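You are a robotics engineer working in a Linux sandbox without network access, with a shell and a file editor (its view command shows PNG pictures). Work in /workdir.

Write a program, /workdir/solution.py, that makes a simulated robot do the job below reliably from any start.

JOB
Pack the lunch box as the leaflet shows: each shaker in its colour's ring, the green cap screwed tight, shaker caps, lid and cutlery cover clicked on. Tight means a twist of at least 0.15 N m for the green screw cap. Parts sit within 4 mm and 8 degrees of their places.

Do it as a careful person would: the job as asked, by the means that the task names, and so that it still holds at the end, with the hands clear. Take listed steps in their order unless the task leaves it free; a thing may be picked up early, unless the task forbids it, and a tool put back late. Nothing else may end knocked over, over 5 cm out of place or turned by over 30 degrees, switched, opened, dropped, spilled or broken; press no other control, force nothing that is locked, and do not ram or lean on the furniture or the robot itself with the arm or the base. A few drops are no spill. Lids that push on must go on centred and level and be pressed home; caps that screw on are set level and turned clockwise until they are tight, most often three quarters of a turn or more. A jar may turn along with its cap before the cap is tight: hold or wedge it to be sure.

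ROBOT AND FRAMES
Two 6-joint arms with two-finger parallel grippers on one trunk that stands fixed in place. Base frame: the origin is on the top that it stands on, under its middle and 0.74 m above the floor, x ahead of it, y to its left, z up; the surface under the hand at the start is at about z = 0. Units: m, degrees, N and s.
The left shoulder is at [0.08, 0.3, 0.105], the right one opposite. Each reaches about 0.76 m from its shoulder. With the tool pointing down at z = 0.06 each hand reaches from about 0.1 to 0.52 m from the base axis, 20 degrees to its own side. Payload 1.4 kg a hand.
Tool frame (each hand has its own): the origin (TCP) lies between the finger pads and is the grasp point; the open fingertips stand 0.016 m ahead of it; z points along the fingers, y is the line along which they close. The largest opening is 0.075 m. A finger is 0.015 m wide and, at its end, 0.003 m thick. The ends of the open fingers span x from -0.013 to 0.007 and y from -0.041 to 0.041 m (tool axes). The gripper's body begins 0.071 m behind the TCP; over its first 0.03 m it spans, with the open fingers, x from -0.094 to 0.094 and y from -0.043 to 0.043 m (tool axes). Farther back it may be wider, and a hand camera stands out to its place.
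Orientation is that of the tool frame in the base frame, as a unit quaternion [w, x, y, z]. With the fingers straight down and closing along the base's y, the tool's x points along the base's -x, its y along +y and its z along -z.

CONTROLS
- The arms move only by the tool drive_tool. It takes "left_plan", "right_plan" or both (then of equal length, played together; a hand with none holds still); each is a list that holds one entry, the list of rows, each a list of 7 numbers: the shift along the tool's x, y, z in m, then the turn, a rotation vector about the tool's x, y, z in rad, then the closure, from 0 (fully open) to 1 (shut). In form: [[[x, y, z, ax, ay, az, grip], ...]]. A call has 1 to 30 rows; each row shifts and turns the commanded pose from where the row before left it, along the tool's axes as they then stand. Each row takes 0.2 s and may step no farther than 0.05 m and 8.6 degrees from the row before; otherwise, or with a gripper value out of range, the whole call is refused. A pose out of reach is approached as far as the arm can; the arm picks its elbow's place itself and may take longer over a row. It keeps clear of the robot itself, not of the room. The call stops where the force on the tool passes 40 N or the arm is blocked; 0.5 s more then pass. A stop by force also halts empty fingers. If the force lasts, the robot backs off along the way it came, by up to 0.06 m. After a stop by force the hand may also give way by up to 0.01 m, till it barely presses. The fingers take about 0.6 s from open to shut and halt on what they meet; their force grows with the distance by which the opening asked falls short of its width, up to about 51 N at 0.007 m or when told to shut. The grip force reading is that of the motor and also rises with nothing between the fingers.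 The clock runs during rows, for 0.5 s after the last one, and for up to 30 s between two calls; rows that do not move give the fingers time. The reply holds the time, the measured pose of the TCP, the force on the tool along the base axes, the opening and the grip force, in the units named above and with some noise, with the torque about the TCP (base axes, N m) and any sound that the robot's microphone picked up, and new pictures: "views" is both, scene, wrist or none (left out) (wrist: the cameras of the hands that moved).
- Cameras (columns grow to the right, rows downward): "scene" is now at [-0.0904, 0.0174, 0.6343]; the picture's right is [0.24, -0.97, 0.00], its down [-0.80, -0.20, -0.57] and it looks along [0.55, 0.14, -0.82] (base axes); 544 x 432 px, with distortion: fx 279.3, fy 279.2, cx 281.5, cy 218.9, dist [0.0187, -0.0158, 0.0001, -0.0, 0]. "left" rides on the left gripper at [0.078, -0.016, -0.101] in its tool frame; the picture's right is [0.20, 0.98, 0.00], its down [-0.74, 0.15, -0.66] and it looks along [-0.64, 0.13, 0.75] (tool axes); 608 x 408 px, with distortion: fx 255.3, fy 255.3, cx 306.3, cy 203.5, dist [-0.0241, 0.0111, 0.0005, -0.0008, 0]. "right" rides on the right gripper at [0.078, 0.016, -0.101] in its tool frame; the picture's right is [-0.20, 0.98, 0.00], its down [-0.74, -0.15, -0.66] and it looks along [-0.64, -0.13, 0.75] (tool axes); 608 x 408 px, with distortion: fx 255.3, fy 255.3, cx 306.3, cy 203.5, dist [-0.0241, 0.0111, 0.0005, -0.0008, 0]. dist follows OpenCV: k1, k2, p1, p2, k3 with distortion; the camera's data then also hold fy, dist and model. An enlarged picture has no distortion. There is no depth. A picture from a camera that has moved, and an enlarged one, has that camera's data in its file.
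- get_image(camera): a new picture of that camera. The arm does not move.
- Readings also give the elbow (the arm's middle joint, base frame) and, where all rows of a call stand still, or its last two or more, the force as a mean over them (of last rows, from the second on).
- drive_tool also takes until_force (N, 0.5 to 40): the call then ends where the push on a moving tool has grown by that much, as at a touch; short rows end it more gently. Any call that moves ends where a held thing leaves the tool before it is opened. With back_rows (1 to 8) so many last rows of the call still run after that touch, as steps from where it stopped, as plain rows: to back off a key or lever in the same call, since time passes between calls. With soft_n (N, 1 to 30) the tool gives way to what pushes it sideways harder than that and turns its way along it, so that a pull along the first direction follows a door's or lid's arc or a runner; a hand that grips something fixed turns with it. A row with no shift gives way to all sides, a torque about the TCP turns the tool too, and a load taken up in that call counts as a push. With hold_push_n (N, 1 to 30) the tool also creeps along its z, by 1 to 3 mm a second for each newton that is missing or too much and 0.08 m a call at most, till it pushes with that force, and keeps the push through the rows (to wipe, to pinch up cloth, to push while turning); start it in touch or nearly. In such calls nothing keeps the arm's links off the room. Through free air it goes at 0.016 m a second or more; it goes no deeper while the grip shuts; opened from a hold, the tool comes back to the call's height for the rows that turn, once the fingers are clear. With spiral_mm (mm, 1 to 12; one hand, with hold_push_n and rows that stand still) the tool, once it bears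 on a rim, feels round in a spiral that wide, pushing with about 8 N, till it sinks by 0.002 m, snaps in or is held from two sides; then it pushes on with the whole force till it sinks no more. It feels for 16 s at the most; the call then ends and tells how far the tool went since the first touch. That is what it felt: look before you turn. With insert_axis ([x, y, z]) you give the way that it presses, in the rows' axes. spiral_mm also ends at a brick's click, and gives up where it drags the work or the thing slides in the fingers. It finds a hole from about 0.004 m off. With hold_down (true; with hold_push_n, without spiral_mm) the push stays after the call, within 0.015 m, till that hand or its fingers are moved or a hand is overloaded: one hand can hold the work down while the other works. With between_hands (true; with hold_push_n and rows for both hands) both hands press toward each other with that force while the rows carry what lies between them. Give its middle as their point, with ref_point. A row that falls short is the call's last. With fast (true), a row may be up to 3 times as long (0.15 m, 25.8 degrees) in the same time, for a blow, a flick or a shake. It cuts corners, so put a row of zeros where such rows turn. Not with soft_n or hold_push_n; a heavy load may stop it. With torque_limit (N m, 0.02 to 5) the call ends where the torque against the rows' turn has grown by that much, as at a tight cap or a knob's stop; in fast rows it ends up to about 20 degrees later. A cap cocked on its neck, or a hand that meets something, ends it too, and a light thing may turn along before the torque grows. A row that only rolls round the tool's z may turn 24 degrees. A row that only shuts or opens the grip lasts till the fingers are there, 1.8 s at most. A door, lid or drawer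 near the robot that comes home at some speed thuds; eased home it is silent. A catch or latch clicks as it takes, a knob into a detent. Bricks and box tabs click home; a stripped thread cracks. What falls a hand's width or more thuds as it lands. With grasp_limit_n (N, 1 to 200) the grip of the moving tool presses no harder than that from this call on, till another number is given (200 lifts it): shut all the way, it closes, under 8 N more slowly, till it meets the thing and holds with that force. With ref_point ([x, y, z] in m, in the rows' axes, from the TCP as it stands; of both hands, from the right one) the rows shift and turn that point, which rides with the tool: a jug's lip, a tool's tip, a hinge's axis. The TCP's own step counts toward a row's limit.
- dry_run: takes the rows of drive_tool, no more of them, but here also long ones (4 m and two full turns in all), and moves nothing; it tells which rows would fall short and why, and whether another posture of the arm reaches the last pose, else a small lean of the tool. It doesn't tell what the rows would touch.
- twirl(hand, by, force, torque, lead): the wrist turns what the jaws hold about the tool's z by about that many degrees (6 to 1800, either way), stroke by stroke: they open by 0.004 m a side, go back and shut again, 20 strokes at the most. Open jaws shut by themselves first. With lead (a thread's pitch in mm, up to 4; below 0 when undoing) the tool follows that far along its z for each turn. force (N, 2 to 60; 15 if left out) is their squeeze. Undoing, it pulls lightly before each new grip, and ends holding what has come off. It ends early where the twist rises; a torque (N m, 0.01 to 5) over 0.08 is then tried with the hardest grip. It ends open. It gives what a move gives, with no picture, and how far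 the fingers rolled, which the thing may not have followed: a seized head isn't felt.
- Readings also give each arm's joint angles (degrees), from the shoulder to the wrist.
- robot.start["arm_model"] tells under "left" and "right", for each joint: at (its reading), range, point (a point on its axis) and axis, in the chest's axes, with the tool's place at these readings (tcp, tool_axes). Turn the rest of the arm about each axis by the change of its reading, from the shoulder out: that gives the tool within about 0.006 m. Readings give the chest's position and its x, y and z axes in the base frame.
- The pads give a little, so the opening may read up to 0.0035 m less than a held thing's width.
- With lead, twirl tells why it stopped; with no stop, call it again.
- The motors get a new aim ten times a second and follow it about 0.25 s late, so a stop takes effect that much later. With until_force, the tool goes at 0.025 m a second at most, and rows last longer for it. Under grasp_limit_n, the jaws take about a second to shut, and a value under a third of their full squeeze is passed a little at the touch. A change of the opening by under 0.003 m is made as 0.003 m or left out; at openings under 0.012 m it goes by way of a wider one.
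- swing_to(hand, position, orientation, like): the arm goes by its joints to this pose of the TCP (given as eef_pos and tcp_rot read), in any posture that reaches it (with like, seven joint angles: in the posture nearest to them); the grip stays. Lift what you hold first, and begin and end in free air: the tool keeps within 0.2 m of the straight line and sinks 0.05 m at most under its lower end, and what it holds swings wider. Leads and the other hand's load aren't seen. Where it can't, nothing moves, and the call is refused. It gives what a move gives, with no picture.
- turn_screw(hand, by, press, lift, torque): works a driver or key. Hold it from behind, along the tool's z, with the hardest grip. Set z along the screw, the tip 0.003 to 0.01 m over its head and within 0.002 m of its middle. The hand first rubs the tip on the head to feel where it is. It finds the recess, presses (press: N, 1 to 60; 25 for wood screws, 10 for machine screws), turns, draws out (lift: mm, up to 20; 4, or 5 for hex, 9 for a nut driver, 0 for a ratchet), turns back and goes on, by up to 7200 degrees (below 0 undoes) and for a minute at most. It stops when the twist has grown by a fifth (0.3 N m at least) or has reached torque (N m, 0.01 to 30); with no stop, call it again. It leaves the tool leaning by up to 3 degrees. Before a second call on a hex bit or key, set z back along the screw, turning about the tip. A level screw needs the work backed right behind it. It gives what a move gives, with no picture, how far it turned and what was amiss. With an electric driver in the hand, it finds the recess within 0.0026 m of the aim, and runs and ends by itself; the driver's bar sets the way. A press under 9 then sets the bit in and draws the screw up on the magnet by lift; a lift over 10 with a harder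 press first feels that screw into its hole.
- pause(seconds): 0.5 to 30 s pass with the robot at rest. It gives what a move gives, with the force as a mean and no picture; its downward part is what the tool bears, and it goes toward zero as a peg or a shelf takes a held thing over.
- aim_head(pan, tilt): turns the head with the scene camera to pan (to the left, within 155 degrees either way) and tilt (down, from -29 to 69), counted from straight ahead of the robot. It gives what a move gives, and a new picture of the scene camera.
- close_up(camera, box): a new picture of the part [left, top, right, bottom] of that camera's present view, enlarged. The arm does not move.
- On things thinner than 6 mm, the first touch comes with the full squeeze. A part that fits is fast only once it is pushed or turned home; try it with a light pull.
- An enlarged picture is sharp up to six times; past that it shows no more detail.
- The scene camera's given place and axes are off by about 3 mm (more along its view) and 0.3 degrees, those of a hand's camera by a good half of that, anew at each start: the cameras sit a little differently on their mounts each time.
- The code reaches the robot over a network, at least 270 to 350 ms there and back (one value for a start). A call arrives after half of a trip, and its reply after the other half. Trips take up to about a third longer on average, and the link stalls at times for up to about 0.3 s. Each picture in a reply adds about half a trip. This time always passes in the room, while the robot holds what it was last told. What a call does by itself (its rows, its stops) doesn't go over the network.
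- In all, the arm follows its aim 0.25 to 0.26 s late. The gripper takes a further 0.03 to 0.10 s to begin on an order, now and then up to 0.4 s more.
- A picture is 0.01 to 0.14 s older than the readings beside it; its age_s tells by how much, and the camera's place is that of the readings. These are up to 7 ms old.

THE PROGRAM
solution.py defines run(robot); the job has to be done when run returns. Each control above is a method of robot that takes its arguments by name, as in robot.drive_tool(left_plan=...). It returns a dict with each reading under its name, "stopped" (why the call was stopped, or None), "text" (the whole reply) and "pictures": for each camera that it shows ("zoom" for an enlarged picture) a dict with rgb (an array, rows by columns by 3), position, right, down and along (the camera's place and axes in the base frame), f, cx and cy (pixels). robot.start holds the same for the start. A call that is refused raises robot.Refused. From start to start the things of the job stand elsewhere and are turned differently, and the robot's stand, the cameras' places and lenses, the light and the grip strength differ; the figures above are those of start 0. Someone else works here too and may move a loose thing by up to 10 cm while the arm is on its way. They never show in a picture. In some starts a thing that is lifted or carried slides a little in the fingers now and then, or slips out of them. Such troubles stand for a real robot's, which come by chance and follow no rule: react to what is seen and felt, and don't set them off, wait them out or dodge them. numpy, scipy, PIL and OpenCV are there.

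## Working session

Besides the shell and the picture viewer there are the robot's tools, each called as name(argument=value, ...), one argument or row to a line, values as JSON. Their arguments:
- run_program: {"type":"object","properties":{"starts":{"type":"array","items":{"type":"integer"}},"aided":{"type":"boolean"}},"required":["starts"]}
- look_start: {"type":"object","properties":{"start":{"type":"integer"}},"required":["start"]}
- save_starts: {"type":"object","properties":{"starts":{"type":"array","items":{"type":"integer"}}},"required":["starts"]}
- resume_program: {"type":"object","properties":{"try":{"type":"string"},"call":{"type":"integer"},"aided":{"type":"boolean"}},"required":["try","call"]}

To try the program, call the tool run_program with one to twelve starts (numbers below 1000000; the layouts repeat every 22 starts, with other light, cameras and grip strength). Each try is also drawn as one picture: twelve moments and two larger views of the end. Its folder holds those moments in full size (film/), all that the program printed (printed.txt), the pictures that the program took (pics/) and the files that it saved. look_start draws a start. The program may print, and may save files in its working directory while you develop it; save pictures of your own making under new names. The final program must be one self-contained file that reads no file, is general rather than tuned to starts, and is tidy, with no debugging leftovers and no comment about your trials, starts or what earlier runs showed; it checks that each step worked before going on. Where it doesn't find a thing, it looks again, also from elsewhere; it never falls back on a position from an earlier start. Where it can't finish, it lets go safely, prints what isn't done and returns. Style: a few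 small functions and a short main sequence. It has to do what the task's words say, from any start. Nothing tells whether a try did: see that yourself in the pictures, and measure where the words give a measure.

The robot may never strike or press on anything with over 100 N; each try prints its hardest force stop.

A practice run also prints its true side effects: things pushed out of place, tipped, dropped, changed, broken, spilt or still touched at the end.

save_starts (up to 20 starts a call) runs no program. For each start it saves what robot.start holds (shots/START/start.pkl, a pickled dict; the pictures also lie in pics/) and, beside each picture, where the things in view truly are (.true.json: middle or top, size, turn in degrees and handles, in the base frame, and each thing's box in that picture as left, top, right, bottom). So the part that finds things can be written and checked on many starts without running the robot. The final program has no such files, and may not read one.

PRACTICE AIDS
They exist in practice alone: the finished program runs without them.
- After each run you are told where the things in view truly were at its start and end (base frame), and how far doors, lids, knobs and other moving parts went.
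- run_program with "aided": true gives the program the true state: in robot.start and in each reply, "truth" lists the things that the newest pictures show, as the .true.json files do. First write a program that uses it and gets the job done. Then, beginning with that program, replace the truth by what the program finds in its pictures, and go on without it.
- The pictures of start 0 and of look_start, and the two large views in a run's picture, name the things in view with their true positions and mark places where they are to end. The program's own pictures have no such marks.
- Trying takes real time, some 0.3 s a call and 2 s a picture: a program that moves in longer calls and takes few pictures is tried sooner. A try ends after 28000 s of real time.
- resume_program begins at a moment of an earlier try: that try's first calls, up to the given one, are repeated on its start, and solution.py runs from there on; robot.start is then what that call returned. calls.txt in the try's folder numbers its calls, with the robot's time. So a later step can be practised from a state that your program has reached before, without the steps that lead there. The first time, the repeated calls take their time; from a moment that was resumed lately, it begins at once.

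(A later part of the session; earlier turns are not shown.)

```bash
cd /workdir; cat src/f_search.py src/g_arm.py src/h_scene.py
```

```text
# ---------------------------------------------------------------- finding things

def within_reach(points):
    return (np.hypot(points[:, 0] - 60, abs(points[:, 1]) - 300) < 780) & (points[:, 0] > -130)


def rim_match(view, kind, places, z, gap, stride=1):
    """For places (x, y, heading): how well the picture has the kind's colours inside its outline and not outside."""
    angle = np.radians(places[:, 2])
    spin, middle = np.complex64(np.exp(1j * angle))[:, None], np.complex64(places[:, :2] @ (1, 1j))[:, None]
    steps = []
    for colour, points, normals, spans in kind.rims:
        points, normals = (np.complex64(part[::stride] @ (1, 1j)) * spin for part in (points, normals))
        points += middle
        far_side = ((points - complex(*view.eye[:2])) * normals.conj()).real > 0
        heights = np.where(far_side, *np.float32(z + spans[::stride, ::-1].T))
        probes = (points + way * normals for way in (-gap, gap))
        inner, outer = (view.shows(colour, cv2.merge([probe.real, probe.imag, heights])) for probe in probes)
        steps.append(np.where(np.minimum(inner, outer) < 0, 0.2, inner * (1 - 0.9 * outer)))
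    return np.hstack(steps).mean(1)


def candidates(view, kind, z, around, radius, count):
    """The best few places of a kind in one picture, each as its match and its pose."""
    stride = max(1, int(0.6 * kind.step * view.focal[0] / norm(view.eye - np.r_[around[:2], 0])))
    coloured = cv2.dilate(view.likeness(kind.rims[0][0])[::stride, ::stride], np.ones((5, 5))) > 50
    spots = view.at_height(np.argwhere(coloured)[:, ::-1] * stride, z + kind.rims[0][3].mean())
    spots[:, :2] = (spots[:, :2] / kind.step).round() * kind.step
    near = (norm(spots[:, :2] - around[:2], axis=1) < radius + kind.radius) & within_reach(spots)
    spots = np.unique(spots[near].round(2), axis=0)
    if len(spots):
        ways = spots - view.eye
        spots = spots[cast(view.screens, view.eye, ways / norm(ways, axis=1, keepdims=True))[0] > norm(ways, axis=1)]
    if not len(spots):
        return []
    middle = kind.rims[0][1].mean(0)
    headings = np.arange(0, max(kind.period, 1), np.degrees(1.4 * kind.step / norm(kind.rims[0][1] - middle, axis=1).max()))
    offsets = np.array([np.r_[-turn(z=angle)[:2, :2] @ middle, angle] for angle in headings])
    places = (spots[:, None] * (1, 1, 0) + offsets).reshape(-1, 3)
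    for stride, kept in ((4, 1500), (1, 300)):
        batches = np.array_split(places, len(places) // 20000 + 1)
        match = np.concatenate([rim_match(view, kind, batch, z, kind.step, stride) for batch in batches])
        best = np.argsort(-match)[:kept]
        places, match = places[best], match[best]
    found = []
    for value, (x, y, angle) in zip(match, places):
        if value > 0.25 and len(found) < count and all(norm(at[:2, 3] - (x, y)) > 5 * kind.step for _, at in found):
            found.append((value, pose((x, y, z), (0, 0, angle))))
    return found


def search(views, kind, z, around, radius, count=1, others=()):
    """The likely poses of a kind of thing at a height and near a point, the best first, each with its merit."""
    rough = [(value, at, view) for view in views for value, at in candidates(view, kind, z, around, radius, count + 2)]
    fitted = []
    for _, at, view in sorted(rough, key=lambda item: -item[0])[:3 * count + 4]:
        for guess in (at, at @ turn(z=180)) if kind is BOX else (at,):
            loose = (2 * kind.step, 2 * kind.step, 0, 0, 0, 6 if kind.period else 0)
            fit = Fit([view], kind.solids, guess, loose, 2 * kind.step, others, most=250)
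            place = np.r_[fit.pose[:2, 3], heading(fit.pose[:, 0])]
            match = rim_match(view, kind, place[None], z, 1 + 0.4 * kind.step)[0]
            if norm(place[:2] - around[:2]) < radius:
                fitted.append((np.sqrt(match * fit.score), fit.pose))
    found = []
    for merit, at in sorted(fitted, key=lambda item: -item[0]):
        if all(norm(at[:2, 3] - other[:2, 3]) > 5 * kind.step for _, other in found):
            found.append((merit, at))
    return found
# ---------------------------------------------------------------- arms

LAG = np.array([0.4, 0.85, 0.8, 0.75, 0.6, 0.52])
STIFFNESS = np.radians([80, 80, 80, 10, 10, 10])
WIDEST = 75.0
# An arm's errors: shift of its foot, offsets of its joints, give of its big and small joints, pose of its camera.
USUAL_ERRORS = np.r_[np.zeros(9), 0.07, 0.5, np.zeros(6)]
ERROR_SPREAD = np.r_[8, 8, 8, 1, 1, 1, 2.5, 2.5, 2.5, 0.04, 0.2, 1.2, 1.2, 1.2, 0.2, 0.2, 0.2]


class Trouble(Exception):
    """A step did not work."""


def joint_errors(errors, joints):
    return errors[3:9] + np.repeat(errors[9:11], 3) * burden(joints)


def true_tool(hand, errors, joints):
    return pose(errors[:3]) @ tool_at(hand, joints + joint_errors(errors, joints))


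class Arm:
    """One arm. `joints` are as read, `goal` is where they were last sent, and `pose` is where the tool truly is."""

    def __init__(self, robot, hand):
        self.robot, self.hand = robot, hand
        self.errors, self.bias = USUAL_ERRORS.copy(), np.zeros(6)
        self.aim, self.sense, self.closure, self.squeeze, self.push = None, np.zeros(6), 0.0, 200, 0
        self.refused, self.heard = [], ''
        self.read(robot.start)
        self.goal = self.joints
        self.frame = View(robot.start['pictures'][hand])
        self.mount = inv(tool_at(hand, self.joints)) @ self.frame.pose

    def read(self, reply):
        rotation = Rotation.from_quat(np.roll(reply[self.hand + '_tcp_rot'], -1)).as_rotvec(degrees=True)
        self.joints = joints_for(self.hand, pose(1000 * np.array(reply[self.hand + '_eef_pos']), rotation))
        self.opening = 1000 * reply[self.hand + '_opening']

    @property
    def pose(self):
        return self.tool(self.joints)

    def tool(self, joints):
        return true_tool(self.hand, self.errors, joints)

    def camera(self, joints, errors):
        return true_tool(self.hand, errors, joints) @ self.mount @ pose(errors[11:14], errors[14:])

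    def solve(self, tool):
        """The joint readings at which the tool truly has this pose."""
        joints = joints_for(self.hand, pose(-self.errors[:3]) @ tool)
        return joints - joint_errors(self.errors, joints - self.errors[3:9])

    def bodies(self):
        limbs = links(self.hand, self.joints + joint_errors(self.errors, self.joints))
        return hand_bodies(self.pose, self.opening) + [(solids, pose(self.errors[:3]) @ at) for solids, at in zip(LIMBS, limbs)]

    def regain(self):
        """Makes the commanded pose known again, as it isn't at first or after a stop."""
        self.sense, self.bias, self.push = np.zeros(6), np.zeros(6), 0
        for rise in (0, 8, 20):
            aim = np.clip(joints_for(self.hand, shift(z=rise) @ tool_at(self.hand, self.joints)), LOWEST, HIGHEST)
            tool = tool_at(self.hand, aim)
            orientation = np.roll(Rotation.from_matrix(tool[:3, :3]).as_quat(), 1)
            try:
                self.read(self.robot.swing_to(hand=self.hand, position=list(tool[:3, 3] / 1000), orientation=list(orientation)))
            except self.robot.Refused:
                continue
            self.aim = self.goal = aim
            return
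        self.aim = self.goal = self.joints

    def _rows(self, aim):
        """The fewest rows that take the command to these joint angles."""
        aim = np.clip(aim, LOWEST - 1.5, HIGHEST + 1.5)
        count = int(abs(aim - self.aim).max() / 12) + 1
        while True:
            tools = [tool_at(self.hand, joints) for joints in np.linspace(self.aim, aim, count + 1)]
            steps = np.array([twist(inv(before) @ after) for before, after in zip(tools, tools[1:])])
            if norm(steps[:, :3], axis=1).max() < 45 and norm(steps[:, 3:], axis=1).max() < 8.4:
                self.aim = aim
                return [[*step[:3] / 1000, *np.radians(step[3:]), self.closure] for step in steps]
            count += 1

    def command(self, aims):
        """Sends the command through these joint angles."""
        rows = [row for aim in aims for row in self._rows(aim)]
        for first in range(0, len(rows), 30):
            reply = self.robot.drive_tool(**{self.hand + '_plan': [rows[first:first + 30]]}, grasp_limit_n=self.squeeze)
            self.read(reply)
            self.heard += reply['text']
            if 'out of reach' in reply['text']:
                self.refused.append(self.joints)
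            if reply['stopped'] or 'out of reach' in reply['text']:
                self.regain()
                raise Trouble(f'the {self.hand} arm was stopped: {reply["stopped"] or "out of reach"}')

    def _lead(self, joints):
        """How far the command has to lead the soft joints for the tool to push straight down."""
        if not self.push:
            return 0
        heights = np.array([tool_at(self.hand, joints + step)[2, 3] for step in np.r_[np.zeros((1, 6)), 0.01 * np.eye(6)]])
        return -self.push * np.degrees(heights[1:] - heights[0]) / 10 / STIFFNESS

    def follow(self, path):
        """Takes the joints along a path. The command leads each joint by what its friction holds it back."""
        if self.aim is None:
            self.regain()
        aims = []
        for joints in path:
            moved = joints - self.goal
            self.sense, self.goal = np.where(abs(moved) > 0.03, np.sign(moved), self.sense), joints
            aims.append(joints + self.sense * LAG + self.bias + self._lead(joints))
        self.command(aims)

    def land(self, tool, within=np.inf, path=()):
        """Brings the tool to a pose, always from the same side, and again while it is off sideways."""
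        joints = self.solve(tool)
        sense = np.where([0, 1, 1, 1, 0, 0], np.sign(self.solve(shift(z=-10) @ tool) - joints), 1)
        self.bias = np.zeros(6)
        for _ in range(6):
            self.follow([*path, *(joints - sense * back for back in (1.5, 1.5, 0.9, 0.5, 0.2, 0))])
            short, path = np.clip(joints - self.joints, -0.6, 0.6), ()
            if norm((self.pose - tool)[:2, 3]) < within:
                break
            self.bias += 0.5 * short

    def line(self, start, end, step):
        """The joint angles along a straight line between two poses of the tool."""
        way = twist(inv(start) @ end)
        shares = np.linspace(0, 1, int(max(norm(way[:3]), 1.5 * norm(way[3:])) / step) + 2)[1:]
        return [self.solve(start @ pose(share * way[:3], share * way[3:])) for share in shares]

    def slide(self, tool, step=8):
        self.follow(self.line(self.tool(self.goal), tool, step))

    def settle(self, tool):
        """Lowers the tool the last bit of the way, and makes up for the height that it stays short by."""
        self.slide(tool, 1.5)
        short = np.clip(self.pose[2, 3] - tool[2, 3], 0, 3)
        if short > 0.7:
            self.slide(shift(z=-short) @ tool, 1)

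    def press(self, force):
        self.push = force
        self.follow([self.goal] * 2)

    def relax(self):
        """Takes all load off what the tool touches."""
        self.sense, self.bias, self.push, self.goal = np.zeros(6), np.zeros(6), 0, self.joints
        self.follow([self.goal] * 2)

    def grip(self, opening, force=200):
        self.closure, self.squeeze = float(np.clip(1 - opening / WIDEST, 0, 1)), force
        self.command([self.aim] * 2)

    def look(self, points=None):
        """A picture from the hand's camera: all of it, or enlarged to show some points."""
        if points is None:
            view = View(self.robot.get_image(camera=self.hand)['pictures'][self.hand])
        else:
            self.frame.pose, size = self.camera(self.joints, self.errors), self.frame.size
            pixels = np.clip(self.frame.pixels(points), 0, size)
            half = size * np.clip((np.ptp(pixels, axis=0) + 24) / size, 1 / 6, 1).max() / 2
            middle = np.clip((pixels.min(0) + pixels.max(0)) / 2, half, size - half)
            box = [int(edge) for edge in np.r_[middle - half, middle + half]]
            view = View(self.robot.close_up(camera=self.hand, box=box)['pictures']['zoom'])
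        view.joints = joints_for(self.hand, view.pose @ inv(self.mount))
        view.opening = self.opening
        return self.place(view)

    def place(self, view):
        """Gives a view of this arm its true pose, and the hand as a screen."""
        view.pose = self.camera(view.joints, self.errors)
        view.screens = hand_bodies(self.tool(view.joints), view.opening)
        return view
# ---------------------------------------------------------------- the scene

class Part:
    """A thing in the room. It rides on its carrier, a part or an arm, if it has one."""

    def __init__(self, name, kind, carrier=None, offset=None):
        self.name, self.kind, self.carrier, self.offset = name, kind, carrier, offset
        self.doubt, self.failures = 7.0, []

    @property
    def known(self):
        return self.offset is not None and (not isinstance(self.carrier, Part) or self.carrier.known)

    @property
    def pose(self):
        return self.offset if self.carrier is None else self.carrier.pose @ self.offset

    @property
    def body(self):
        return self.kind.solids, self.pose

    def put(self, at, carrier=None):
        self.carrier, self.offset = carrier, at if carrier is None else inv(carrier.pose) @ at

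    def like(self, at):
        """Of the poses that look the same as this one, the one nearest to the part's present heading."""
        off = heading(at[:, 0]) - heading(self.pose[:, 0])
        return at @ turn(z=(wrapped(off, self.kind.period) if self.kind.period else 0) - off)

    def covers(self, point):
        local = carried(inv(self.pose), point)
        return any((solid.planes[0] @ np.r_[local, 1]).max() < 4 for solid in self.kind.solids)


class Scene:
    """The robot and what it knows of the things round it."""

    def __init__(self, robot):
        self.robot = robot
        self.arms = [Arm(robot, hand) for hand in SIDE]
        self.parts = {name: Part(name, kind) for name, kind in THINGS.items()}

    def __getitem__(self, name):
        return self.parts[name]

    def bodies(self, *but):
        return [part.body for part in self.parts.values() if part.known and part not in but]


def pick_out(scene, part, views, around=(250, 0), radius=1000):
    """Where some pictures show a part lying, apart from look-alikes that are known; None if they don't."""
    colour = part.kind.solids[0].colour
    rivals = [other for other in scene.parts.values() if other is not part and other.known and other.kind.solids[0].colour == colour]
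    for merit, at in search(views, part.kind, part.kind.foot, np.array(around), radius, min(len(rivals), 2) + 1):
        if merit > part.kind.merit and not any(rival.covers(at[:3, 3] + (0, 0, 6)) for rival in rivals):
            return at


def head_views(scene, pans):
    """Enlarged pictures of the table from the head, turned to these pans."""
    views = []
    for pan in pans:
        whole = View(scene.robot.aim_head(pan=pan, tilt=58)['pictures']['scene'])
        for down in (-0.24, 0.24):
            box = np.tile(whole.centre, 2) + whole.focal[0] * np.array([-0.35, down - 0.28, 0.35, down + 0.28])
            views.append(View(scene.robot.close_up(camera='scene', box=[int(edge) for edge in box])['pictures']['zoom']))
    return views


def survey(scene, parts):
    """Looks the table over for these parts."""
    views = head_views(scene, (70, 42, 14, -14, -42, -70))
    screens = [body for arm in scene.arms for body in arm.bodies()]
    for part in parts:
        for view in views:
            view.screens = screens + ([scene['leaflet'].body] if part.name != 'leaflet' and scene['leaflet'].known else [])
        if part.name == 'rack':
            for _, at in search(views, RACKED, 0, np.zeros(2), 1200)[:1]:
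                part.put(at)
                scene['long divider'].put(at @ shift(0, 22, 6))
                scene['short divider'].put(at @ shift(0, -22, 6))
        elif part.name == 'rest':
            if scene['fork'].known:
                part.put(level(scene['fork'].pose, 0) @ shift(y=26.5))
        elif 'divider' not in part.name or not part.known:
            part.offset, part.carrier, part.doubt = pick_out(scene, part, views), None, 7.0
```

```bash
cd /workdir; cat src/i_route.py src/j_calibrate.py src/k_plan.py
```

```text
# ---------------------------------------------------------------- ways for the arms

TUCKED = np.array([-75, -15, 75, 75, 90, 0.0])
PARKED = np.array([-145, 50, 30, 80, 90, 0.0])


def held_by(scene, arm):
    return next((part for part in scene.parts.values() if part.carrier is arm), None)


def other_arm(scene, arm):
    return scene.arms[1 - scene.arms.index(arm)]


def slack(joints):
    """How far joint angles are from the ends of their ranges."""
    return np.minimum(joints - LOWEST, HIGHEST - joints).min(-1)


def ease(arm, tool):
    """How far a pose of the tool is from all limits of the arm, in about degrees."""
    joints = arm.solve(tool)
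    spare = slack(joints)
    if spare < 0 or any(abs(joints - refused).max() < 8 for refused in arm.refused):
        return min(spare, -1)
    return min(spare, crowding(arm.hand, tool) / 2 + 3)


def room(scene, tools, points, margins, *but):
    """For each of some poses: how far points that ride with it keep from everything but the parts named."""
    tools = np.array(tools)
    placed = points @ tools[:, :3, :3].transpose(0, 2, 1) + tools[:, None, :3, 3]
    return clearance(placed, margins, scene.bodies(*but) + [(STAND, np.eye(4))])


def outfit(scene, arm):
    """Points all over a hand and its load, and how far to keep things from each."""
    points, margins = hand_points(arm.hand, arm.opening)
    held = held_by(scene, arm)
    load = carried(held.offset, held.kind.hem) if held else np.zeros((0, 3))
    return np.r_[points, load], np.r_[margins, np.zeros(len(load))]


def leeway(scene, arm, path):
    """How much more room than it needs the hand and its load have along a path of joint angles."""
    legs = [np.linspace(start, end, int(abs(end - start).max() / 3) + 2) for start, end in zip(path, path[1:])]
    tools = np.array([arm.tool(joints) for joints in np.concatenate(legs)])
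    gaps = np.minimum(room(scene, tools, *outfit(scene, arm), held_by(scene, arm)), [crowding(arm.hand, tool) + 15 for tool in tools])
    gone = np.r_[0, norm(np.diff(tools[:, :3, 3], axis=0), axis=1).cumsum()]
    needed = np.minimum(np.minimum(gaps[0] + 0.1 * gone, gaps[-1] + 0.1 * (gone[-1] - gone)), 18) - 2
    return (gaps - needed).min()


def raised(arm, joints, height, radius):
    """A posture like this one, with the tool at least so high and at most so far out."""
    tool = arm.tool(joints)
    out = tool[:2, 3] - foot(arm.hand)[:2]
    inward = out * min(radius / norm(out) - 1, 0)
    return np.clip(arm.solve(shift(*inward, max(height - tool[2, 3], 0)) @ tool), LOWEST + 2, HIGHEST - 2)


def route(scene, arm, joints):
    """A clear path to a posture, without its end."""
    ends, tried = (arm.goal, joints), []
    for height in (0, 110, 140, 180, 230):
        for radius in (np.inf, 330):
            first, last = ([raised(arm, end, height, out) for out in (np.inf, radius)] for end in ends)
            vias = first + last[::-1]
            tried.append((leeway(scene, arm, [ends[0], *vias, ends[1]]), vias))
            if tried[-1][0] >= 0:
                return vias
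    spare, vias = max(tried, key=lambda item: item[0])
    if spare < -10:
        raise Trouble(f'there is no clear way for the {arm.hand} arm')
    return vias


def stow(scene, arm, posture=TUCKED):
    """Takes an arm out of the way."""
    if abs(arm.goal - posture).max() > 5:
        near, far = (np.r_[max(joints[0], -130), TUCKED[1:]] for joints in (arm.goal, posture))
        arm.follow([*route(scene, arm, near), near, far, posture])


def travel(scene, arm, tool, within=np.inf):
    """Takes an arm's tool to a pose in free air."""
    stow(scene, other_arm(scene, arm))
    if arm.goal[0] < PARKED[0] + 5:
        stow(scene, arm)
    joints = arm.solve(tool)
    if slack(joints) < -1:
        raise Trouble(f'the {arm.hand} arm cannot reach that far')
    arm.land(tool, within, route(scene, arm, joints) if abs(joints - arm.goal).max() > 3 else ())
# ---------------------------------------------------------------- calibrating the arms

def in_sight(view, part, within=420):
    """Whether a view shows a part's middle from near by."""
    way = part.pose[:3, 3] + (0, 0, part.kind.height / 2) - view.eye
    hidden = cast(view.screens, view.eye, way[None] / norm(way))[0][0] < norm(way)
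    return norm(way) < within and view.inside(view.pixels(view.eye + way), 15) and not hidden


def viewpoints(scene, arm, landmarks, count):
    """Some tool poses, as unlike as can be, that are well clear of everything and have many landmarks in sight."""
    chance = np.random.default_rng(0)
    places = np.array([part.pose[:3, 3] for part in landmarks])
    worth = np.array([3 if part.kind.radius > 60 else 1 for part in landmarks])
    points, margins = hand_points(arm.hand, WIDEST)
    found = []
    for joints in chance.uniform((-80, -10, 15, 35, 65, -100), (110, 70, 135, 85, 115, 100), (3000, 6)):
        tool = arm.tool(joints)
        local = carried(inv(tool @ arm.mount), places)
        seen = (abs(local[:, :2]) < local[:, 2:] * (1.0, 0.65)).all(1) & (norm(local, axis=1) < 380)
        if 95 < tool[2, 3] < 170 and lean(tool @ DOWN) < 40 and tool[0, 3] > 100 and seen.sum() > 1 and crowding(arm.hand, tool) > 30:
            found.append((seen @ worth, joints, tool))
    gaps = room(scene, [tool for _, _, tool in found], points, margins + 20)
    found = [item for item, gap in zip(found, gaps) if gap > 19]
    chosen = [max(found, key=lambda item: item[0])]
    while len(chosen) < count:
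        chosen.append(max(found, key=lambda item: min(item[0], 5) * min(norm((item[1] - other[1]) / (2, 1, 1.5, 1.5, 1, 3)) for other in chosen)))
    return [tool for _, _, tool in sorted(chosen, key=lambda item: item[1][0])]


def marks(view, part, at):
    """The points of a part that its fit pins down in a view, and their pixels: the middle, or the ends of a big one."""
    points = part.kind.solids[0].middle[None]
    if part.kind.radius > 60:
        points = Outline(view, part.kind.solids, at, most=100).points
        points = points[np.unique((points[:, :2] @ [[1, 1, -1, -1], [1, -1, 1, -1]]).argmax(0))] if len(points) else points
    return [(view, part, point, pixel) for point, pixel in zip(points, view.pixels(carried(at, points)))]


def adjust(arm, sightings):
    """Finds the arm's errors and the landmarks' places that best explain the sightings. Gives the typical miss."""
    views, parts = (list(dict.fromkeys(item[k] for item in sightings)) for k in (0, 1))
    of_view, of_part = ([among.index(item[k]) for item in sightings] for k, among in enumerate((views, parts)))
    points = np.array([part.pose[:3, :3] @ point for _, part, point, _ in sightings])
    places = np.array([part.pose[:3, 3] for part in parts])
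    slopes = np.array([(pixel - view.centre) / view.focal for view, _, _, pixel in sightings])
    spread = np.r_[ERROR_SPREAD, np.ravel([(part.doubt, part.doubt, 3 if part.kind.soft else 0.2, 2) for part in parts])]

    @lru_cache
    def cameras(errors):
        return inv([arm.camera(view.joints, np.array(errors)) for view in views])[of_view]

    def misses(scaled):
        errors, moves = np.split(scaled * spread, [len(ERROR_SPREAD)])
        moves = moves.reshape(-1, 4)
        turned = Rotation.from_euler('z', moves[of_part, 3], degrees=True).apply(points)
        placed = np.c_[turned + (places + moves[:, :3])[of_part], np.ones(len(points))]
        local = np.einsum('nij,nj->ni', cameras(tuple(USUAL_ERRORS + errors)), placed)
        return np.r_[(local[:, :2] / local[:, 2:3] - slopes).ravel() / 0.0025, scaled]

    scaled = np.zeros(len(spread))
    for tolerance in (12, 2):
        scaled = least_squares(misses, scaled, loss='cauchy', f_scale=tolerance, max_nfev=15).x
    errors, moves = np.split(scaled * spread, [len(ERROR_SPREAD)])
    arm.errors = USUAL_ERRORS + errors
    for view in views:
        arm.place(view)
    return {part: shift(*move[:3]) @ part.pose @ turn(z=move[3]) for part, move in zip(parts, moves.reshape(-1, 4))}, np.median(abs(misses(scaled)[:2 * len(points)]))


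def calibrate(scene, arm):
    """Looks at the things from many sides, and finds the errors of the arm that make all the pictures agree."""
    landmarks = [part for part in scene.parts.values() if part.known and part.kind.holds and 'divider' not in part.name]
    views = []
    for tool in viewpoints(scene, arm, landmarks, 12):
        travel(scene, arm, tool)
        views.append(arm.look())
    pairs = [(view, part) for view in views for part in landmarks if in_sight(view, part)]
    found = [(view, part, pick_out(scene, part, [view], part.pose[:2, 3], 45)) for view, part in pairs]
    poses, miss = adjust(arm, [mark for view, part, at in found if at is not None for mark in marks(view, part, part.like(at))])
    for span in (6, 2.5):
        sightings = []
        for view, part in pairs:
            loose = (span, span, span, 1, 1, 1) if part.kind.radius > 60 else (span, span, 1, 0, 0, 2)
            fit = Fit([view], part.kind.solids, poses.get(part, part.pose), loose, span, scene.bodies(part), most=250)
            if fit.score > 0.55:
                sightings += marks(view, part, fit.pose)
        poses, miss = adjust(arm, sightings)
        print(arm.hand, len(sightings), round(miss, 2), arm.errors.round(2))
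    for part, at in poses.items():
        part.put(at)
        part.doubt = 1.5
# ---------------------------------------------------------------- choosing how to hold things

Hold = namedtuple('Hold', 'arm grasp width tilt')
STROKE = 30


def holds(scene, kind):
    """The ways to hold a kind of thing. `grasp` is the tool's pose in the thing's frame."""
    depth = min(kind.height - kind.tips, 16) / 2
    for tilt in (0, 12, -12, 24, -24, 35, -35, 45, -45, -55):
        axes = turn(y=-tilt) @ DOWN
        pad, *tips = carried(axes, [(1 - depth / 2, 0, 16 - depth), (7, 0, 16), (-5, 0, 16)])
        for angle, along, across, width in kind.holds:
            grasp = turn(z=angle) @ shift(along - pad[0], across, kind.tips - min(tip[2] for tip in tips)) @ axes
            yield from (Hold(arm, grasp, width, tilt) for arm in scene.arms)


def headroom(scene, part, at):
    """How far a part has to rise from a pose to be clear over all that is near."""
    near = [other for other in scene.parts.values() if other is not part and other.known and other.kind is not LEAFLET
            and apart(other.pose, at) < other.kind.radius + part.kind.radius + 20]
    return max([other.pose[2, 3] + other.kind.height + 10 - at[2, 3] for other in near] + [part.kind.height - part.kind.tips + 18, 30])


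def stance(scene, part, at, hold):
    """Of the tool poses for a hold on a part at a pose, the best: its cost, the pose, and the room round the hand."""
    rise = headroom(scene, part, at)
    strokes = (-STROKE, STROKE) if part.kind is GREEN_CAP and at[2, 3] > 20 else ()
    options = []
    for spin in np.arange(0, 360, part.kind.period or 15):
        tool = at @ turn(z=spin) @ hold.grasp
        if ease(hold.arm, tool) > 1:
            tools = [shift(z=up) @ tool for up in (0, 8, 20, rise)] + [at @ turn(z=spin + by) @ hold.grasp for by in strokes]
            spare = min(ease(hold.arm, each) for each in (tool, *tools[3:]))
            if spare > 1:
                options.append((max(2 - spare / 5, 0) ** 2 + (hold.arm.solve(tool)[5] / 150) ** 2, tools))
    if not options:
        return np.inf, None, 0
    costs, tools = (np.array(column) for column in zip(*options))
    gaps = room(scene, np.concatenate(tools), *hand_points(hold.arm.hand, hold.width + 5), part).reshape(len(tools), -1).min(1)
    costs += np.maximum(8 - gaps, 0) ** 2 / 6 + np.maximum(-gaps, 0) * 10
    return costs.min(), tools[costs.argmin(), 0], gaps[costs.argmin()]


def rated(scene, part, at, options):
    """Pairs of cost and hold, with the cost of a stance at a pose added; the best first."""
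    options = [(cost + stance(scene, part, at, hold)[0], hold) for cost, hold in options]
    return sorted((option for option in options if option[0] < 100), key=lambda option: option[0])


def free_spots(scene, part):
    """The poses on the table in front of the robot where a part would lie well clear of all others."""
    spots = np.array([pose((x, y, 0), (0, 0, angle)) for x in range(120, 500, 20) for y in range(-300, 620, 20)
                      for angle in np.arange(0, part.kind.period or 1, 30)])
    outline = part.kind.hem[:len(part.kind.hem) // 2]
    points = np.concatenate([outline * (share, share, 0) + (0, 0, 13) for share in (1, 0.65, 0.25)])
    gaps = [room(scene, batch, points, np.full(len(points), 16), part) for batch in np.array_split(spots, len(spots) // 100)]
    return spots[np.concatenate(gaps) > 0]


def stretch(arm, points, least, most):
    """How far some points lie nearer to an arm or farther from it than is handy."""
    distance = norm(points[..., :2] - foot(arm.hand)[:2], axis=-1)
    return np.maximum(least - distance, 0) + np.maximum(distance - most, 0)


def plan(scene, part, target):
    """How to take a part to a target: the hold, and the spot where it first has to be put down for another, if any."""
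    options = [((hold.tilt / 15) ** 2 + 5 * part.failures.count((hold.arm.hand, hold.tilt)), hold) for hold in holds(scene, part.kind)]
    takes, gives = (rated(scene, part, at, options) for at in (level(part.pose), target))
    if not takes or not gives:
        raise Trouble(f'no hand can get at the {part.name}' + ("'s place" if takes else ''))
    best = [(cost, hold, None) for cost, hold in rated(scene, part, target, takes)[:1]] or [(np.inf, None, None)]
    if best[0][0] > takes[0][0] + gives[0][0] + 8:
        spots = free_spots(scene, part)
        awkward = sum(stretch(each[0][1].arm, spots[:, :3, 3], 250, 370) for each in (takes, gives))
        for spot in spots[np.argsort(awkward + 0.05 * norm(spots[:, :2, 3] - target[:2, 3], axis=1))[:60:4]]:
            first, second = (rated(scene, part, spot, each[:4]) for each in (takes, gives))
            if first and second:
                best.append((first[0][0] + second[0][0] + 8, first[0][1], spot))
    cost, hold, spot = min(best, key=lambda option: option[0])
    print('plan', part.name, round(cost, 1), hold and (hold.arm.hand, hold.tilt), None if spot is None else twist(spot)[[0, 1, 5]].round(), round(takes[0][0], 1), round(gives[0][0], 1))
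    if hold is None:
        raise Trouble(f'there is no way to bring the {part.name} to its place')
    return hold, spot
```

```bash
cd /workdir; cat src/l_moves.py src/m_job.py; cat dev/harness.py dev/lib.py dev/brief.py dev/calls.py dev/mont.py
```

```text
# ---------------------------------------------------------------- keeping track of things

def refit(scene, part, view, loose, span, pivot=None, most=500):
    return Fit([view], part.kind.solids, part.pose, loose, span, scene.bodies(part), pivot, most)


def locate(scene, part, view):
    """Finds a part that stands by itself in a hand's picture: where it was, or else round about."""
    big, soft = part.kind.radius > 70, part.kind.soft
    height, tilt = 3 if soft else 1.5 if big else 0.3, 4 if part.kind is FRITTATA else 0.3 if big else 0
    expected, spread, most = part.pose, 2 * part.doubt, 1500 if big else 500
    rest = (height, tilt, tilt, 3 if part.kind.period else 0)
    fit = refit(scene, part, view, (spread, spread, *rest), 2 + spread, most=most)
    if fit.score < 0.65:
        at = pick_out(scene, part, [view], expected[:2, 3], 140)
        print('  search', part.name, round(fit.score, 2), fit.count, None if at is None else twist(inv(expected) @ part.like(at)).round(1))
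        if at is None:
            part.offset = None
            raise Trouble(f'the {part.name} is not where it was')
        part.put(part.like(at))
        fit = refit(scene, part, view, (3, 3, *rest), 4, most=most)
    print('  locate', part.name, round(fit.score, 2), fit.count, twist(inv(expected) @ fit.pose).round(1))
    part.put(fit.pose)
    part.doubt = 1.5
    return apart(part.pose, expected) < 15


def locate_base(scene, base, view):
    """Finds the thing that a part is to go on, and the box under it. Tells whether it was where it was expected."""
    if base.carrier is None:
        return locate(scene, base, view)
    if base.kind is LID:
        box, lid = base.carrier, Part(base.name, LID, None, base.pose)
        scene.parts['lid'] = lid
        try:
            stayed = locate(scene, lid, view)
        finally:
            scene.parts['lid'] = base
        box.put(lid.pose @ inv(base.offset))
        return stayed
    stayed = locate(scene, base.carrier, view)
    fit = refit(scene, base, view, (0.5, 0.5, 0.3, 0, 0, 0), 2)
    print('  base', base.name, round(fit.score, 2), fit.count, twist(inv(base.pose) @ fit.pose).round(1))
    base.put(fit.pose, base.carrier)
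    return stayed


def check_hold(scene, part):
    """Finds how a part lies in the fingers."""
    arm = part.carrier
    view = arm.look(carried(part.pose, part.kind.hem) if part.kind.radius < 70 else None)
    fit = refit(scene, part, view, (0, 0.8, 0, 0.5, 0, 0.5) if part.kind.thin else (2.5, 0.8, 2.5, 1, 2, 1), 5, arm.pose)
    scene.robot.keep(view, part, fit)
    print('  in hand', part.name, round(fit.score, 2), fit.count, twist(inv(arm.pose) @ fit.pose @ inv(part.offset)).round(1))
    part.put(fit.pose, arm)


def blur(scene, arm, part, tool):
    """How loosely a picture taken with the tool at this pose would pin a part down."""
    view, held = copy(arm.frame), held_by(scene, arm)
    view.pose = tool @ arm.mount
    view.screens = hand_bodies(tool, arm.opening) + ([(held.kind.solids, tool @ held.offset)] if held else [])
    outline = Outline(view, part.kind.solids[:1], part.pose, most=150)
    if outline.coloured.sum() < 10:
        return np.inf
    slope = outline.misses(part.pose)[1][outline.coloured]
    doubt = np.diag(inv(slope.T @ slope + np.diag([0.1, 0.1, 1, 5, 5, 1])))
    return np.sqrt(doubt[0] + doubt[1] + doubt[5] * np.radians(part.kind.radius) ** 2)


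def look_at(scene, arm, part, above, aside=False):
    """A picture of a part from above it, or from the best pose aside where it would be hidden or seen edge on."""
    middle, options = level(above), []
    for spin, x, y in product((0, 40, -40, 80, -80), (0, -50), (0, 70, -70, 150, -150)) if aside else ():
        tool = middle @ pose((0, 0, 15), (0, 0, spin)) @ shift(x, y) @ inv(middle) @ above
        if ease(arm, tool) > 3 and room(scene, [tool], *outfit(scene, arm), held_by(scene, arm))[0] > 10:
            options.append((blur(scene, arm, part, tool) + abs(spin) / 1000 + np.hypot(x, y) / 1500, tool, (spin, x, y)))
    if options: print('  side view', min(options, key=lambda option: option[0])[::2], options[0][::2])
    travel(scene, arm, min(options, key=lambda option: option[0])[1] if options else above)
    return arm.look()


# ---------------------------------------------------------------- picking up and putting down

def approach(scene, part, hold):
    """Brings the open hand over a part, following it if it has been moved. Gives the tool's pose for the grip."""
    arm = hold.arm
    arm.closure = 1 - min(hold.width + 30, WIDEST) / WIDEST
    seen = False
    for _ in range(4):
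        cost, tool, gap = stance(scene, part, level(part.pose), hold)
        if cost > 100:
            break
        above = shift(z=headroom(scene, part, part.pose)) @ tool
        if seen:
            arm.grip(hold.width + 5 + np.clip(gap - 1, 1, 10))
            travel(scene, arm, above, 1.5)
            return tool
        view = look_at(scene, arm, part, above, part.kind.thin)
        seen = locate(scene, part, view) if part.carrier is None else locate_base(scene, part, view)
    raise Trouble(f'the {part.name} has moved out of reach')


def fetch(scene, part, hold):
    """Picks a part up and lifts it clear."""
    arm, tool = hold.arm, approach(scene, part, hold)
    above = shift(z=headroom(scene, part, part.pose)) @ tool
    arm.slide(shift(z=4) @ tool)
    arm.settle(tool)
    arm.grip(0, part.kind.force)
    print('  grasp', part.name, twist(inv(tool) @ arm.pose).round(1), 'opening', arm.opening, hold.width)
    if not -4.5 < arm.opening - hold.width < 2.5 or arm.opening < 1.2:
        arm.grip(hold.width + 15)
        arm.slide(above)
        raise Trouble(f'the fingers missed the {part.name}')
    miss = inv(arm.pose) @ tool
    part.carrier, part.offset = arm, shift(miss[0, 3], 0, miss[2, 3]) @ inv(hold.grasp)
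    arm.slide(above)


def aim_at(scene, part, hold, step):
    """Carries a part over its place and measures both. Gives the part's target, turned as suits the hand."""
    arm, base = hold.arm, scene[step.base]
    for _ in range(3):
        cost, tool, _ = stance(scene, part, base.pose @ step.offset, hold)
        if cost > 100:
            break
        offset = inv(base.pose) @ tool @ inv(hold.grasp)
        above = shift(z=headroom(scene, part, base.pose @ offset)) @ tool
        view = look_at(scene, arm, base, above, part.kind is LID)
        check_hold(scene, part)
        if locate_base(scene, base, view):
            return base.pose @ offset
    raise Trouble(f'the place of the {part.name} has moved out of reach')


def way_in(kind):
    """The poses, from its target, that a part goes through. A divider dips one end in and draws the box home by it."""
    if not kind.thin:
        return [shift(z=6)]
    dip = np.degrees(5 / kind.radius)
    return [pose((x, 0, z), (0, share * dip, 0)) for x, z, share in ((-3, 48, 1), (-3, 38.5, 1), (2.5, 38.5, 1), (2, 30, 1), (1, 20, 0.3), (0, 6, 0))]


def insert(scene, part, hold, step):
    """Lowers a held part into its place, and tries a little beside it where it catches on a rim."""
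    arm = hold.arm
    for nudge in ((0, 0), (0, 0), (2, 0), (-2, 0), (0, 2), (0, -2)):
        target = aim_at(scene, part, hold, step) @ shift(*nudge)
        tools = [target @ offset @ inv(part.offset) for offset in (*way_in(part.kind), shift())]
        above = shift(z=max(target[2, 3] + headroom(scene, part, target) - (tools[0] @ part.offset)[2, 3], 0)) @ tools[0]
        travel(scene, arm, above, 0.8)
        for tool in tools[:-1]:
            arm.slide(tool, 3)
            print('    at', twist(inv(target) @ part.pose).round(1))
        arm.settle(tools[-1])
        if step.finish != 'rest':
            arm.press(5)
        print('  down', twist(inv(target) @ part.pose).round(1))
        if part.pose[2, 3] - target[2, 3] < (4 if step.finish in ('rest', 'seat') else 7):
            return target
        arm.relax()
        arm.slide(above)
    raise Trouble(f'the {part.name} does not go into its place')


def click(arm, part, target):
    """Presses a part home, harder and harder, till it clicks."""
    for force in (10, 16, 22, 28, 33):
        arm.heard = ''
        arm.press(force)
        print('  press', force, twist(inv(target) @ part.pose).round(1))
        if 'click' in arm.heard:
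            return


def screw(arm, part, hold, target):
    """Screws a cap on in short strokes, pressing so that its pot stays put, till the wrist lags by the twist of a tight cap."""
    grasp = inv(level(part.pose)) @ arm.pose
    for stroke in range(10):
        arm.press(20)
        for angle in np.arange(STROKE if stroke else 0, -STROKE - 1, -6)[1:]:
            arm.slide(target @ turn(z=angle) @ grasp, 3)
            lag = twist(arm.pose @ inv(arm.tool(arm.goal)))[5]
            print('   turn', stroke, angle, round(lag, 2), twist(inv(target) @ part.pose).round(1), arm.robot.last[arm.hand + '_moment'], arm.robot.last[arm.hand + '_contact_force'])
            if lag > 2.2:
                return
        arm.relax()
        arm.grip(hold.width + 7, part.kind.force)
        arm.slide(target @ turn(z=STROKE) @ grasp, 6)
        arm.grip(0, part.kind.force)


def let_go(scene, part, hold, carrier=None):
    """Opens the fingers a little and draws them up."""
    arm = hold.arm
    arm.relax()
    part.put(part.pose, carrier)
    arm.grip(hold.width + 5, part.kind.force)
    arm.slide(shift(z=headroom(scene, part, part.pose)) @ arm.tool(arm.goal))


def set_down(scene, part, hold, spot):
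    """Puts a held part on the table."""
    arm = hold.arm
    spot = stance(scene, part, spot, hold)[1] @ inv(hold.grasp)
    travel(scene, arm, shift(z=headroom(scene, part, spot)) @ spot @ inv(part.offset))
    check_hold(scene, part)
    arm.slide(shift(z=5) @ spot @ inv(part.offset))
    arm.settle(spot @ inv(part.offset))
    let_go(scene, part, hold)
    part.put(level(part.pose, 0))
    part.doubt = 3


def verify(scene, part, hold, step):
    """Looks whether a part that has been let go sits in its place."""
    arm, base = hold.arm, scene[step.base]
    view = look_at(scene, arm, part, arm.tool(arm.goal), part.kind.thin)
    part.put(part.like(base.pose @ step.offset), base)
    locate_base(scene, base if part.kind is not LID else part, view)
    fit = refit(scene, part, view, (2, 2, 1.5, 1, 1, 3 if part.kind.period else 0), 5)
    off = twist(inv(part.pose) @ fit.pose)
    print('  verify', part.name, round(fit.score, 2), fit.count, off.round(1))
    part.put(fit.pose if step.finish == 'rest' else part.pose @ shift(*np.clip(off[:2], -0.7, 0.7)) if part.kind.period == 0 else part.pose, base)


def pack(scene, step):
    part, base = scene[step.part], scene[step.base]
    for _ in range(3):
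        hold, spot = plan(scene, part, base.pose @ step.offset)
        fetch(scene, part, hold)
        if spot is None:
            break
        set_down(scene, part, hold, spot)
    target = insert(scene, part, hold, step)
    if step.finish == 'click':
        click(hold.arm, part, target)
    elif step.finish == 'screw':
        screw(hold.arm, part, hold, target)
    let_go(scene, part, hold, base)
    verify(scene, part, hold, step)
# ---------------------------------------------------------------- the job

# What goes where, in the leaflet's order: the part, its base, its pose on the base, and how it is made fast.
Step = namedtuple('Step', 'part base offset finish')
STEPS = [
    Step('long divider', 'box', shift(z=FLOOR), 'seat'),
    Step('short divider', 'box', pose((0, 0, FLOOR), (0, 0, 90)), 'seat'),
    Step('frittata 1', 'box', shift(-81.5, -ROW, FLOOR), 'rest'),
    Step('frittata 2', 'box', shift(-30.5, -ROW, FLOOR), 'rest'),
    Step('ice pack', 'box', shift(-55.75, ROW, FLOOR), 'rest'),
    *(Step(f'tomato {k + 1}', 'box', shift(x, -ROW, FLOOR), 'rest') for k, x in enumerate(SEATS_X)),
    Step('pepper shaker', 'box', shift(PEPPER_X, ROW, FLOOR), 'seat'),
    Step('salt shaker', 'box', shift(SALT_X, ROW, FLOOR), 'seat'),
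    Step('pot', 'box', shift(POT_X, ROW, FLOOR), 'seat'),
    Step('black cap', 'pepper shaker', shift(z=35.5), 'click'),
    Step('white cap', 'salt shaker', shift(z=35.5), 'click'),
    Step('green cap', 'pot', shift(z=34), 'screw'),
    Step('lid', 'box', shift(z=35.5), 'click'),
    Step('spoon', 'lid', shift(0, 13.3, 25), 'rest'),
    Step('fork', 'lid', shift(0, -13.3, 25), 'rest'),
    Step('cover', 'lid', shift(z=33.5), 'click'),
]
"""Development wrapper: logs calls, saves fit overlays, pickles the scene at checkpoints."""
import sys,traceback,types
sys.path.insert(0,'/workdir/dev')
import lib
from lib import *
G=lib.__dict__
LOG=open('log.txt','w',buffering=1)
def log(*a): print(*a,file=LOG)
KNOWN={'time','chest position','chest axes','head pan, tilt',''}
class Rec:
    def __init__(s,robot): s.r=robot; s.Refused=robot.Refused; s.start=robot.start; s.n=0; s.truth={}; s.log=[]; s.t=0; s.see(robot.start)
    scene=None; kept=[]; lags=[]
    def keep(s,view,part,fit):
        v=copy(view); v.__dict__={k:x for k,x in v.__dict__.items() if k not in('smooth','tint','screens')}; v._likeness={}
        s.kept.append(dict(n=s.n,view=v,name=part.name,guess=fit.guess,pose=fit.pose,tool=part.carrier.pose,hand=part.carrier.hand,parts={n:p.pose for n,p in s.scene.parts.items() if p.known},truth=dict(s.fresh)))
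    def see(s,r):
        seen={}
        for t in r.get('truth') or []: seen.setdefault(t['name'],[]).append(t)
        s.truth.update(seen); s.fresh=seen
    def __getattr__(s,n):
        if n.startswith('__'): raise AttributeError(n)
        def f(**k):
            s.n+=1
            r=getattr(s.r,n)(**k); s.see(r); s.last=r; s.t=r.get('time',s.t)
            s.log.append((s.n,n,{a:b for a,b in k.items()},{a:b for a,b in r.items() if a not in('pictures',)}))
            if n=='drive_tool' and s.scene:
                for a in s.scene.arms:
                    if a.hand+'_plan' in k: s.lags.append((s.n,a.hand,a.joints.copy(),joints_for(a.hand,reading(r,a.hand)),a.aim.copy(),a.goal.copy(),a.sense.copy(),a.bias.copy(),a.push,len(k[a.hand+'_plan'][0])))
            if r.get('stopped'): log('#%d STOP'%s.n,r['stopped'])
            t=r.get('text','')
            for l in t.split('\n'):
                if l.split(':')[0] not in KNOWN and not l.startswith(('left_','right_','left joints','right joints')) and n in('drive_tool','swing_to'): log('#%d'%s.n,l[:200])
            return r
        return f
TRUE={'box':'lunch box','lid':'lunch box lid','cover':'cutlery cover','frittata':'frittata square','tomato':'orange tomato','pot':'dressing pot','green cap':'green screw cap','white cap':'white shaker cap','black cap':'black shaker cap','spoon':'travel spoon','fork':'travel fork'}
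def true_of(R,part):
    n=part.name.rstrip(' 123'); T=[truth_pose(t) for t in R.truth.get(TRUE.get(n,n),[])]
    return min(T,key=lambda t:norm(t[:3,3]-part.pose[:3,3])) if T and part.known else None
def err(R,part,at=None):
    t=true_of(R,part); at=part.pose if at is None else at
    if t is None: return None
    return np.r_[at[:3,3]-t[:3,3],wrapped(heading(at[:,0])-heading(t[:,0]),part.kind.period) if part.kind.period else 0].round(1)
def save(scene,name):
    ix={id(a):a.hand for a in scene.arms}; ix.update({id(p):p.name for p in scene.parts.values()})
    d=dict(n=scene.robot.n,origin=getattr(scene,'origin',os.getcwd()),arms=[{k:v for k,v in a.__dict__.items() if k not in('robot','frame')} for a in scene.arms],
      parts={n:dict({k:v for k,v in p.__dict__.items() if k not in('kind','carrier')},carrier=ix.get(id(p.carrier))) for n,p in scene.parts.items()})
    pickle.dump(d,open('ck_%s.pkl'%name.replace(' ','_'),'wb')); log('== checkpoint',name,'call',scene.robot.n,'t',scene.robot.t,'cpu %.0f'%time.process_time())
def load(R,f):
    d=pickle.load(open(f,'rb')); scene=Scene.__new__(Scene); scene.robot=R; scene.arms=[]; scene.origin=d.get('origin',os.path.dirname(f))
    for a in d['arms']:
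        arm=Arm.__new__(Arm); arm.__dict__.update(push=0,refused=[],heard=''); arm.__dict__.update(a); arm.robot=R; scene.arms.append(arm)
        if 'frame' not in a: arm.frame=View(load_pic(scene.origin+'/pics/000_%s.png'%arm.hand))
        else: arm.frame=a['frame']
    scene.parts={n:Part(n,G['THINGS'][n]) for n in d['parts']}
    ix={a.hand:a for a in scene.arms}; ix.update(scene.parts)
    for n,p in d['parts'].items(): scene.parts[n].__dict__.update(p,carrier=ix.get(p['carrier']))
    if R is not None: R.n=d['n']; R.scene=scene
    return scene
def main(fn):
    def run(robot):
        R=Rec(robot); G['print']=log
        try: fn(R)
        except Exception: traceback.print_exc(file=LOG); print(traceback.format_exc()[-600:])
        pickle.dump(R.log,open('log.pkl','wb')); pickle.dump(R.lags,open('lags.pkl','wb')); pickle.dump([dict(k,view=k['view'].__dict__) for k in R.kept],open('kept.pkl','wb')); print('calls',R.n,'t',R.t,'cpu %.0f'%time.process_time())
    return run
# ---- overlays of every fit made through refit
_refit=G['refit']; os.makedirs('fits',exist_ok=True)
def refit(scene,part,view,*a,**k):
    f=_refit(scene,part,view,*a,**k)
    if scene.robot is not None and getattr(f,'outlines',None):
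        im=cv2.resize(view.rgb,None,fx=2,fy=2,interpolation=cv2.INTER_CUBIC); o=f.outlines[0]; P=view.pixels(carried(f.pose,o.points))*2+.5
        for p,c in zip(P,o.coloured): cv2.circle(im,(int(p[0]*16),int(p[1]*16)),14,(255,0,255) if c else (255,255,0),-1,cv2.LINE_AA,4)
        lo=np.maximum(P.min(0)-60,0).astype(int); hi=(P.max(0)+60).astype(int)
        refit.n+=1; cv2.imwrite('fits/%03d_%d_%s.jpg'%(scene.robot.n,refit.n%10,part.name.replace(' ','_')),im[lo[1]:hi[1],lo[0]:hi[0],::-1])
    return f
refit.n=0; G['refit']=refit
def inbox(R,part,base='lunch box'):
    n=part.name.rstrip(' 123'); T=R.truth.get(TRUE.get(n,n),[]); b=R.truth.get(base)
    if not T or not b or not part.known: return None
    t=min(T,key=lambda t:norm(truth_pose(t)[:3,3]-part.pose[:3,3]))
    return '%s tilt %s top %.0f%s'%(twist(inv(truth_pose(b[0]))@truth_pose(t))[[0,1,2,5]].round(1),t['tilt'],1000*t['foot_top_z'][1],'' if t['name'] in R.fresh and base in R.fresh else ' stale')
import glob,os
os.environ.setdefault('OMP_NUM_THREADS','1'); os.environ.setdefault('OPENBLAS_NUM_THREADS','1')
for _f in sorted(glob.glob('/workdir/src/*.py')): exec(compile(open(_f).read(),_f,'exec'))
import pickle,time,json
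from mont import mont,plot
np.set_printoptions(precision=2,suppress=True,linewidth=170)
def draw(view,items,s=2,crop=None):
    im=cv2.resize(view.rgb,None,fx=s,fy=s,interpolation=cv2.INTER_CUBIC); allp=[]
    for k,(solids,at) in enumerate(items):
        o=Outline(view,solids,at,[it for j,it in enumerate(items) if j!=k],most=900)
        for p,c in zip(view.pixels(carried(at,o.points)),o.coloured):
            cv2.circle(im,(int((p[0]*s+(s-1)/2)*16),int((p[1]*s+(s-1)/2)*16)),14,(255,0,255) if c else (255,255,0),-1,cv2.LINE_AA,4); allp.append(p*s)
    if crop and allp:
        lo=np.maximum(np.min(allp,0)-crop,0).astype(int); hi=(np.max(allp,0)+crop).astype(int); im=im[lo[1]:hi[1],lo[0]:hi[0]]
    return im
def truth_pose(t): return pose(np.r_[1000*np.array(t['centre'][:2]),1000*t['foot_top_z'][0]],(0,0,t['yaw']))
def reading(r,h):
    q=r[h+'_tcp_rot']; return pose(1000*np.array(r[h+'_eef_pos']),Rotation.from_quat([q[1],q[2],q[3],q[0]]).as_rotvec(degrees=True))
def load_pic(f):
    p=json.load(open(f[:-4]+'.json')); p['rgb']=cv2.imread(f)[:,:,::-1].copy(); return p
def ortho(views,z=10,x=(-150,750),y=(-650,1000),s=2):
    X,Y=np.meshgrid(np.arange(x[1],x[0],-s),np.arange(y[1],y[0],-s),indexing='ij'); P=np.stack([X,Y,np.full(X.shape,z)],-1)
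    out=np.zeros(X.shape+(3,),np.uint8); best=np.zeros(X.shape)
    for v in views:
        uv=v.pixels(P); w=np.minimum(uv,v.size-uv).min(-1); im=cv2.remap(v.rgb,*np.float32(uv).transpose(2,0,1),cv2.INTER_LINEAR)
        m=w>best; out[m]=im[m]; best[m]=w[m]
    return out
"""brief.py RUN [pattern]: one compact line a step."""
import sys,re,glob
pat=sys.argv[2] if len(sys.argv)>2 else r'plan|TRUE|TROUBLE|search|^#|grasp|down|Error'
for d in sorted(glob.glob('/workdir/runs/%s*'%sys.argv[1])):
    print('=====',d.split('/')[-1]); out=''
    for l in open(d+'/log.txt'):
        l=re.sub(r'\s+',' ',l.strip()).replace('[ ','[').replace(' ]',']').replace('. ',' ').replace('.]',']').replace("'",'')
        if l.startswith('---'):
            if out: print(out)
            name=l[4:l.index('#')].strip(); out=l[4:]+':'
        elif out and re.search(pat,l): out+=' '+l.replace(' '+name,'')[:130]+';'
    print(out)
import sys; sys.path.insert(0,'/workdir/dev')
from lib import *
d,h,a,b=sys.argv[1],sys.argv[2],int(sys.argv[3]),int(sys.argv[4]); names=sys.argv[5:]
for n,name,k,r in pickle.load(open('runs/%s/log.pkl'%d,'rb')):
    if a<=n<=b and h+'_eef_pos' in r:
        T=[' '.join('%d'%round(1000*v) for v in t['centre'])+' y%d t%d'%(t['yaw'],t['tilt']) for t in r.get('truth') or [] if t['name'] in names]
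        print(n,name[:5],len(k.get(h+'_plan',[[]])[0]),(1000*np.array(r[h+'_eef_pos'])).round(1),np.delete(r[h+'_joint angles'],2),r[h+'_contact_force'],r[h+'_moment'][2],round(1000*r[h+'_opening'],1),'|'.join(T))
import sys,cv2,numpy as np
def mont(ims,out,cols=3,scale=1.0,labels=None):
    ims=[cv2.imread(i)[:,:,::-1] if isinstance(i,str) else i for i in ims]
    h=max(i.shape[0] for i in ims); w=max(i.shape[1] for i in ims)
    rows=(len(ims)+cols-1)//cols
    W=np.zeros((rows*h,cols*w,3),np.uint8)
    for k,i in enumerate(ims):
        i=np.ascontiguousarray(i).copy()
        if labels: cv2.putText(i,str(labels[k]),(4,16),0,0.55,(255,255,0),1,cv2.LINE_AA)
        W[k//cols*h:k//cols*h+i.shape[0],k%cols*w:k%cols*w+i.shape[1]]=i
    if scale!=1: W=cv2.resize(W,None,fx=scale,fy=scale,interpolation=cv2.INTER_AREA if scale<1 else cv2.INTER_CUBIC)
    cv2.imwrite(out,W[:,:,::-1])
if __name__=='__main__':
    import os
    f=sys.argv[3:]
    mont(f,'/workdir/tmp/a.png',int(sys.argv[1]),float(sys.argv[2]),[os.path.basename(x)[:-4] for x in f])
def plot(panels,out='/workdir/tmp/a.png',W=1400,H=130,xs=None):
    col=[(255,80,0),(0,0,255),(0,150,0),(150,0,150),(0,150,150),(0,0,0)]
    ims=[]
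    for k,ser in enumerate(panels):
        im=np.full((H,W,3),255,np.uint8); lo=min(np.min(s) for s in ser); hi=max(np.max(s) for s in ser)+1e-9
        for s,c in zip(ser,col):
            x=np.linspace(60,W-5,len(s)) if xs is None else 60+(W-65)*(xs[k]-xs[k].min())/np.ptp(xs[k])
            pts=np.c_[x,H-5-(H-10)*(np.asarray(s)-lo)/(hi-lo)].astype(np.int32)
            if xs is None: cv2.polylines(im,[pts],False,c,1,cv2.LINE_AA)
            else:
                for q in pts: cv2.circle(im,tuple(map(int,q)),2,c,-1)
        cv2.putText(im,'%.2f'%hi,(0,12),0,.45,(0,0,0));cv2.putText(im,'%.2f'%lo,(0,H-4),0,.45,(0,0,0)); im[-1]=0
        ims.append(im)
    cv2.imwrite(out,np.vstack(ims))
```

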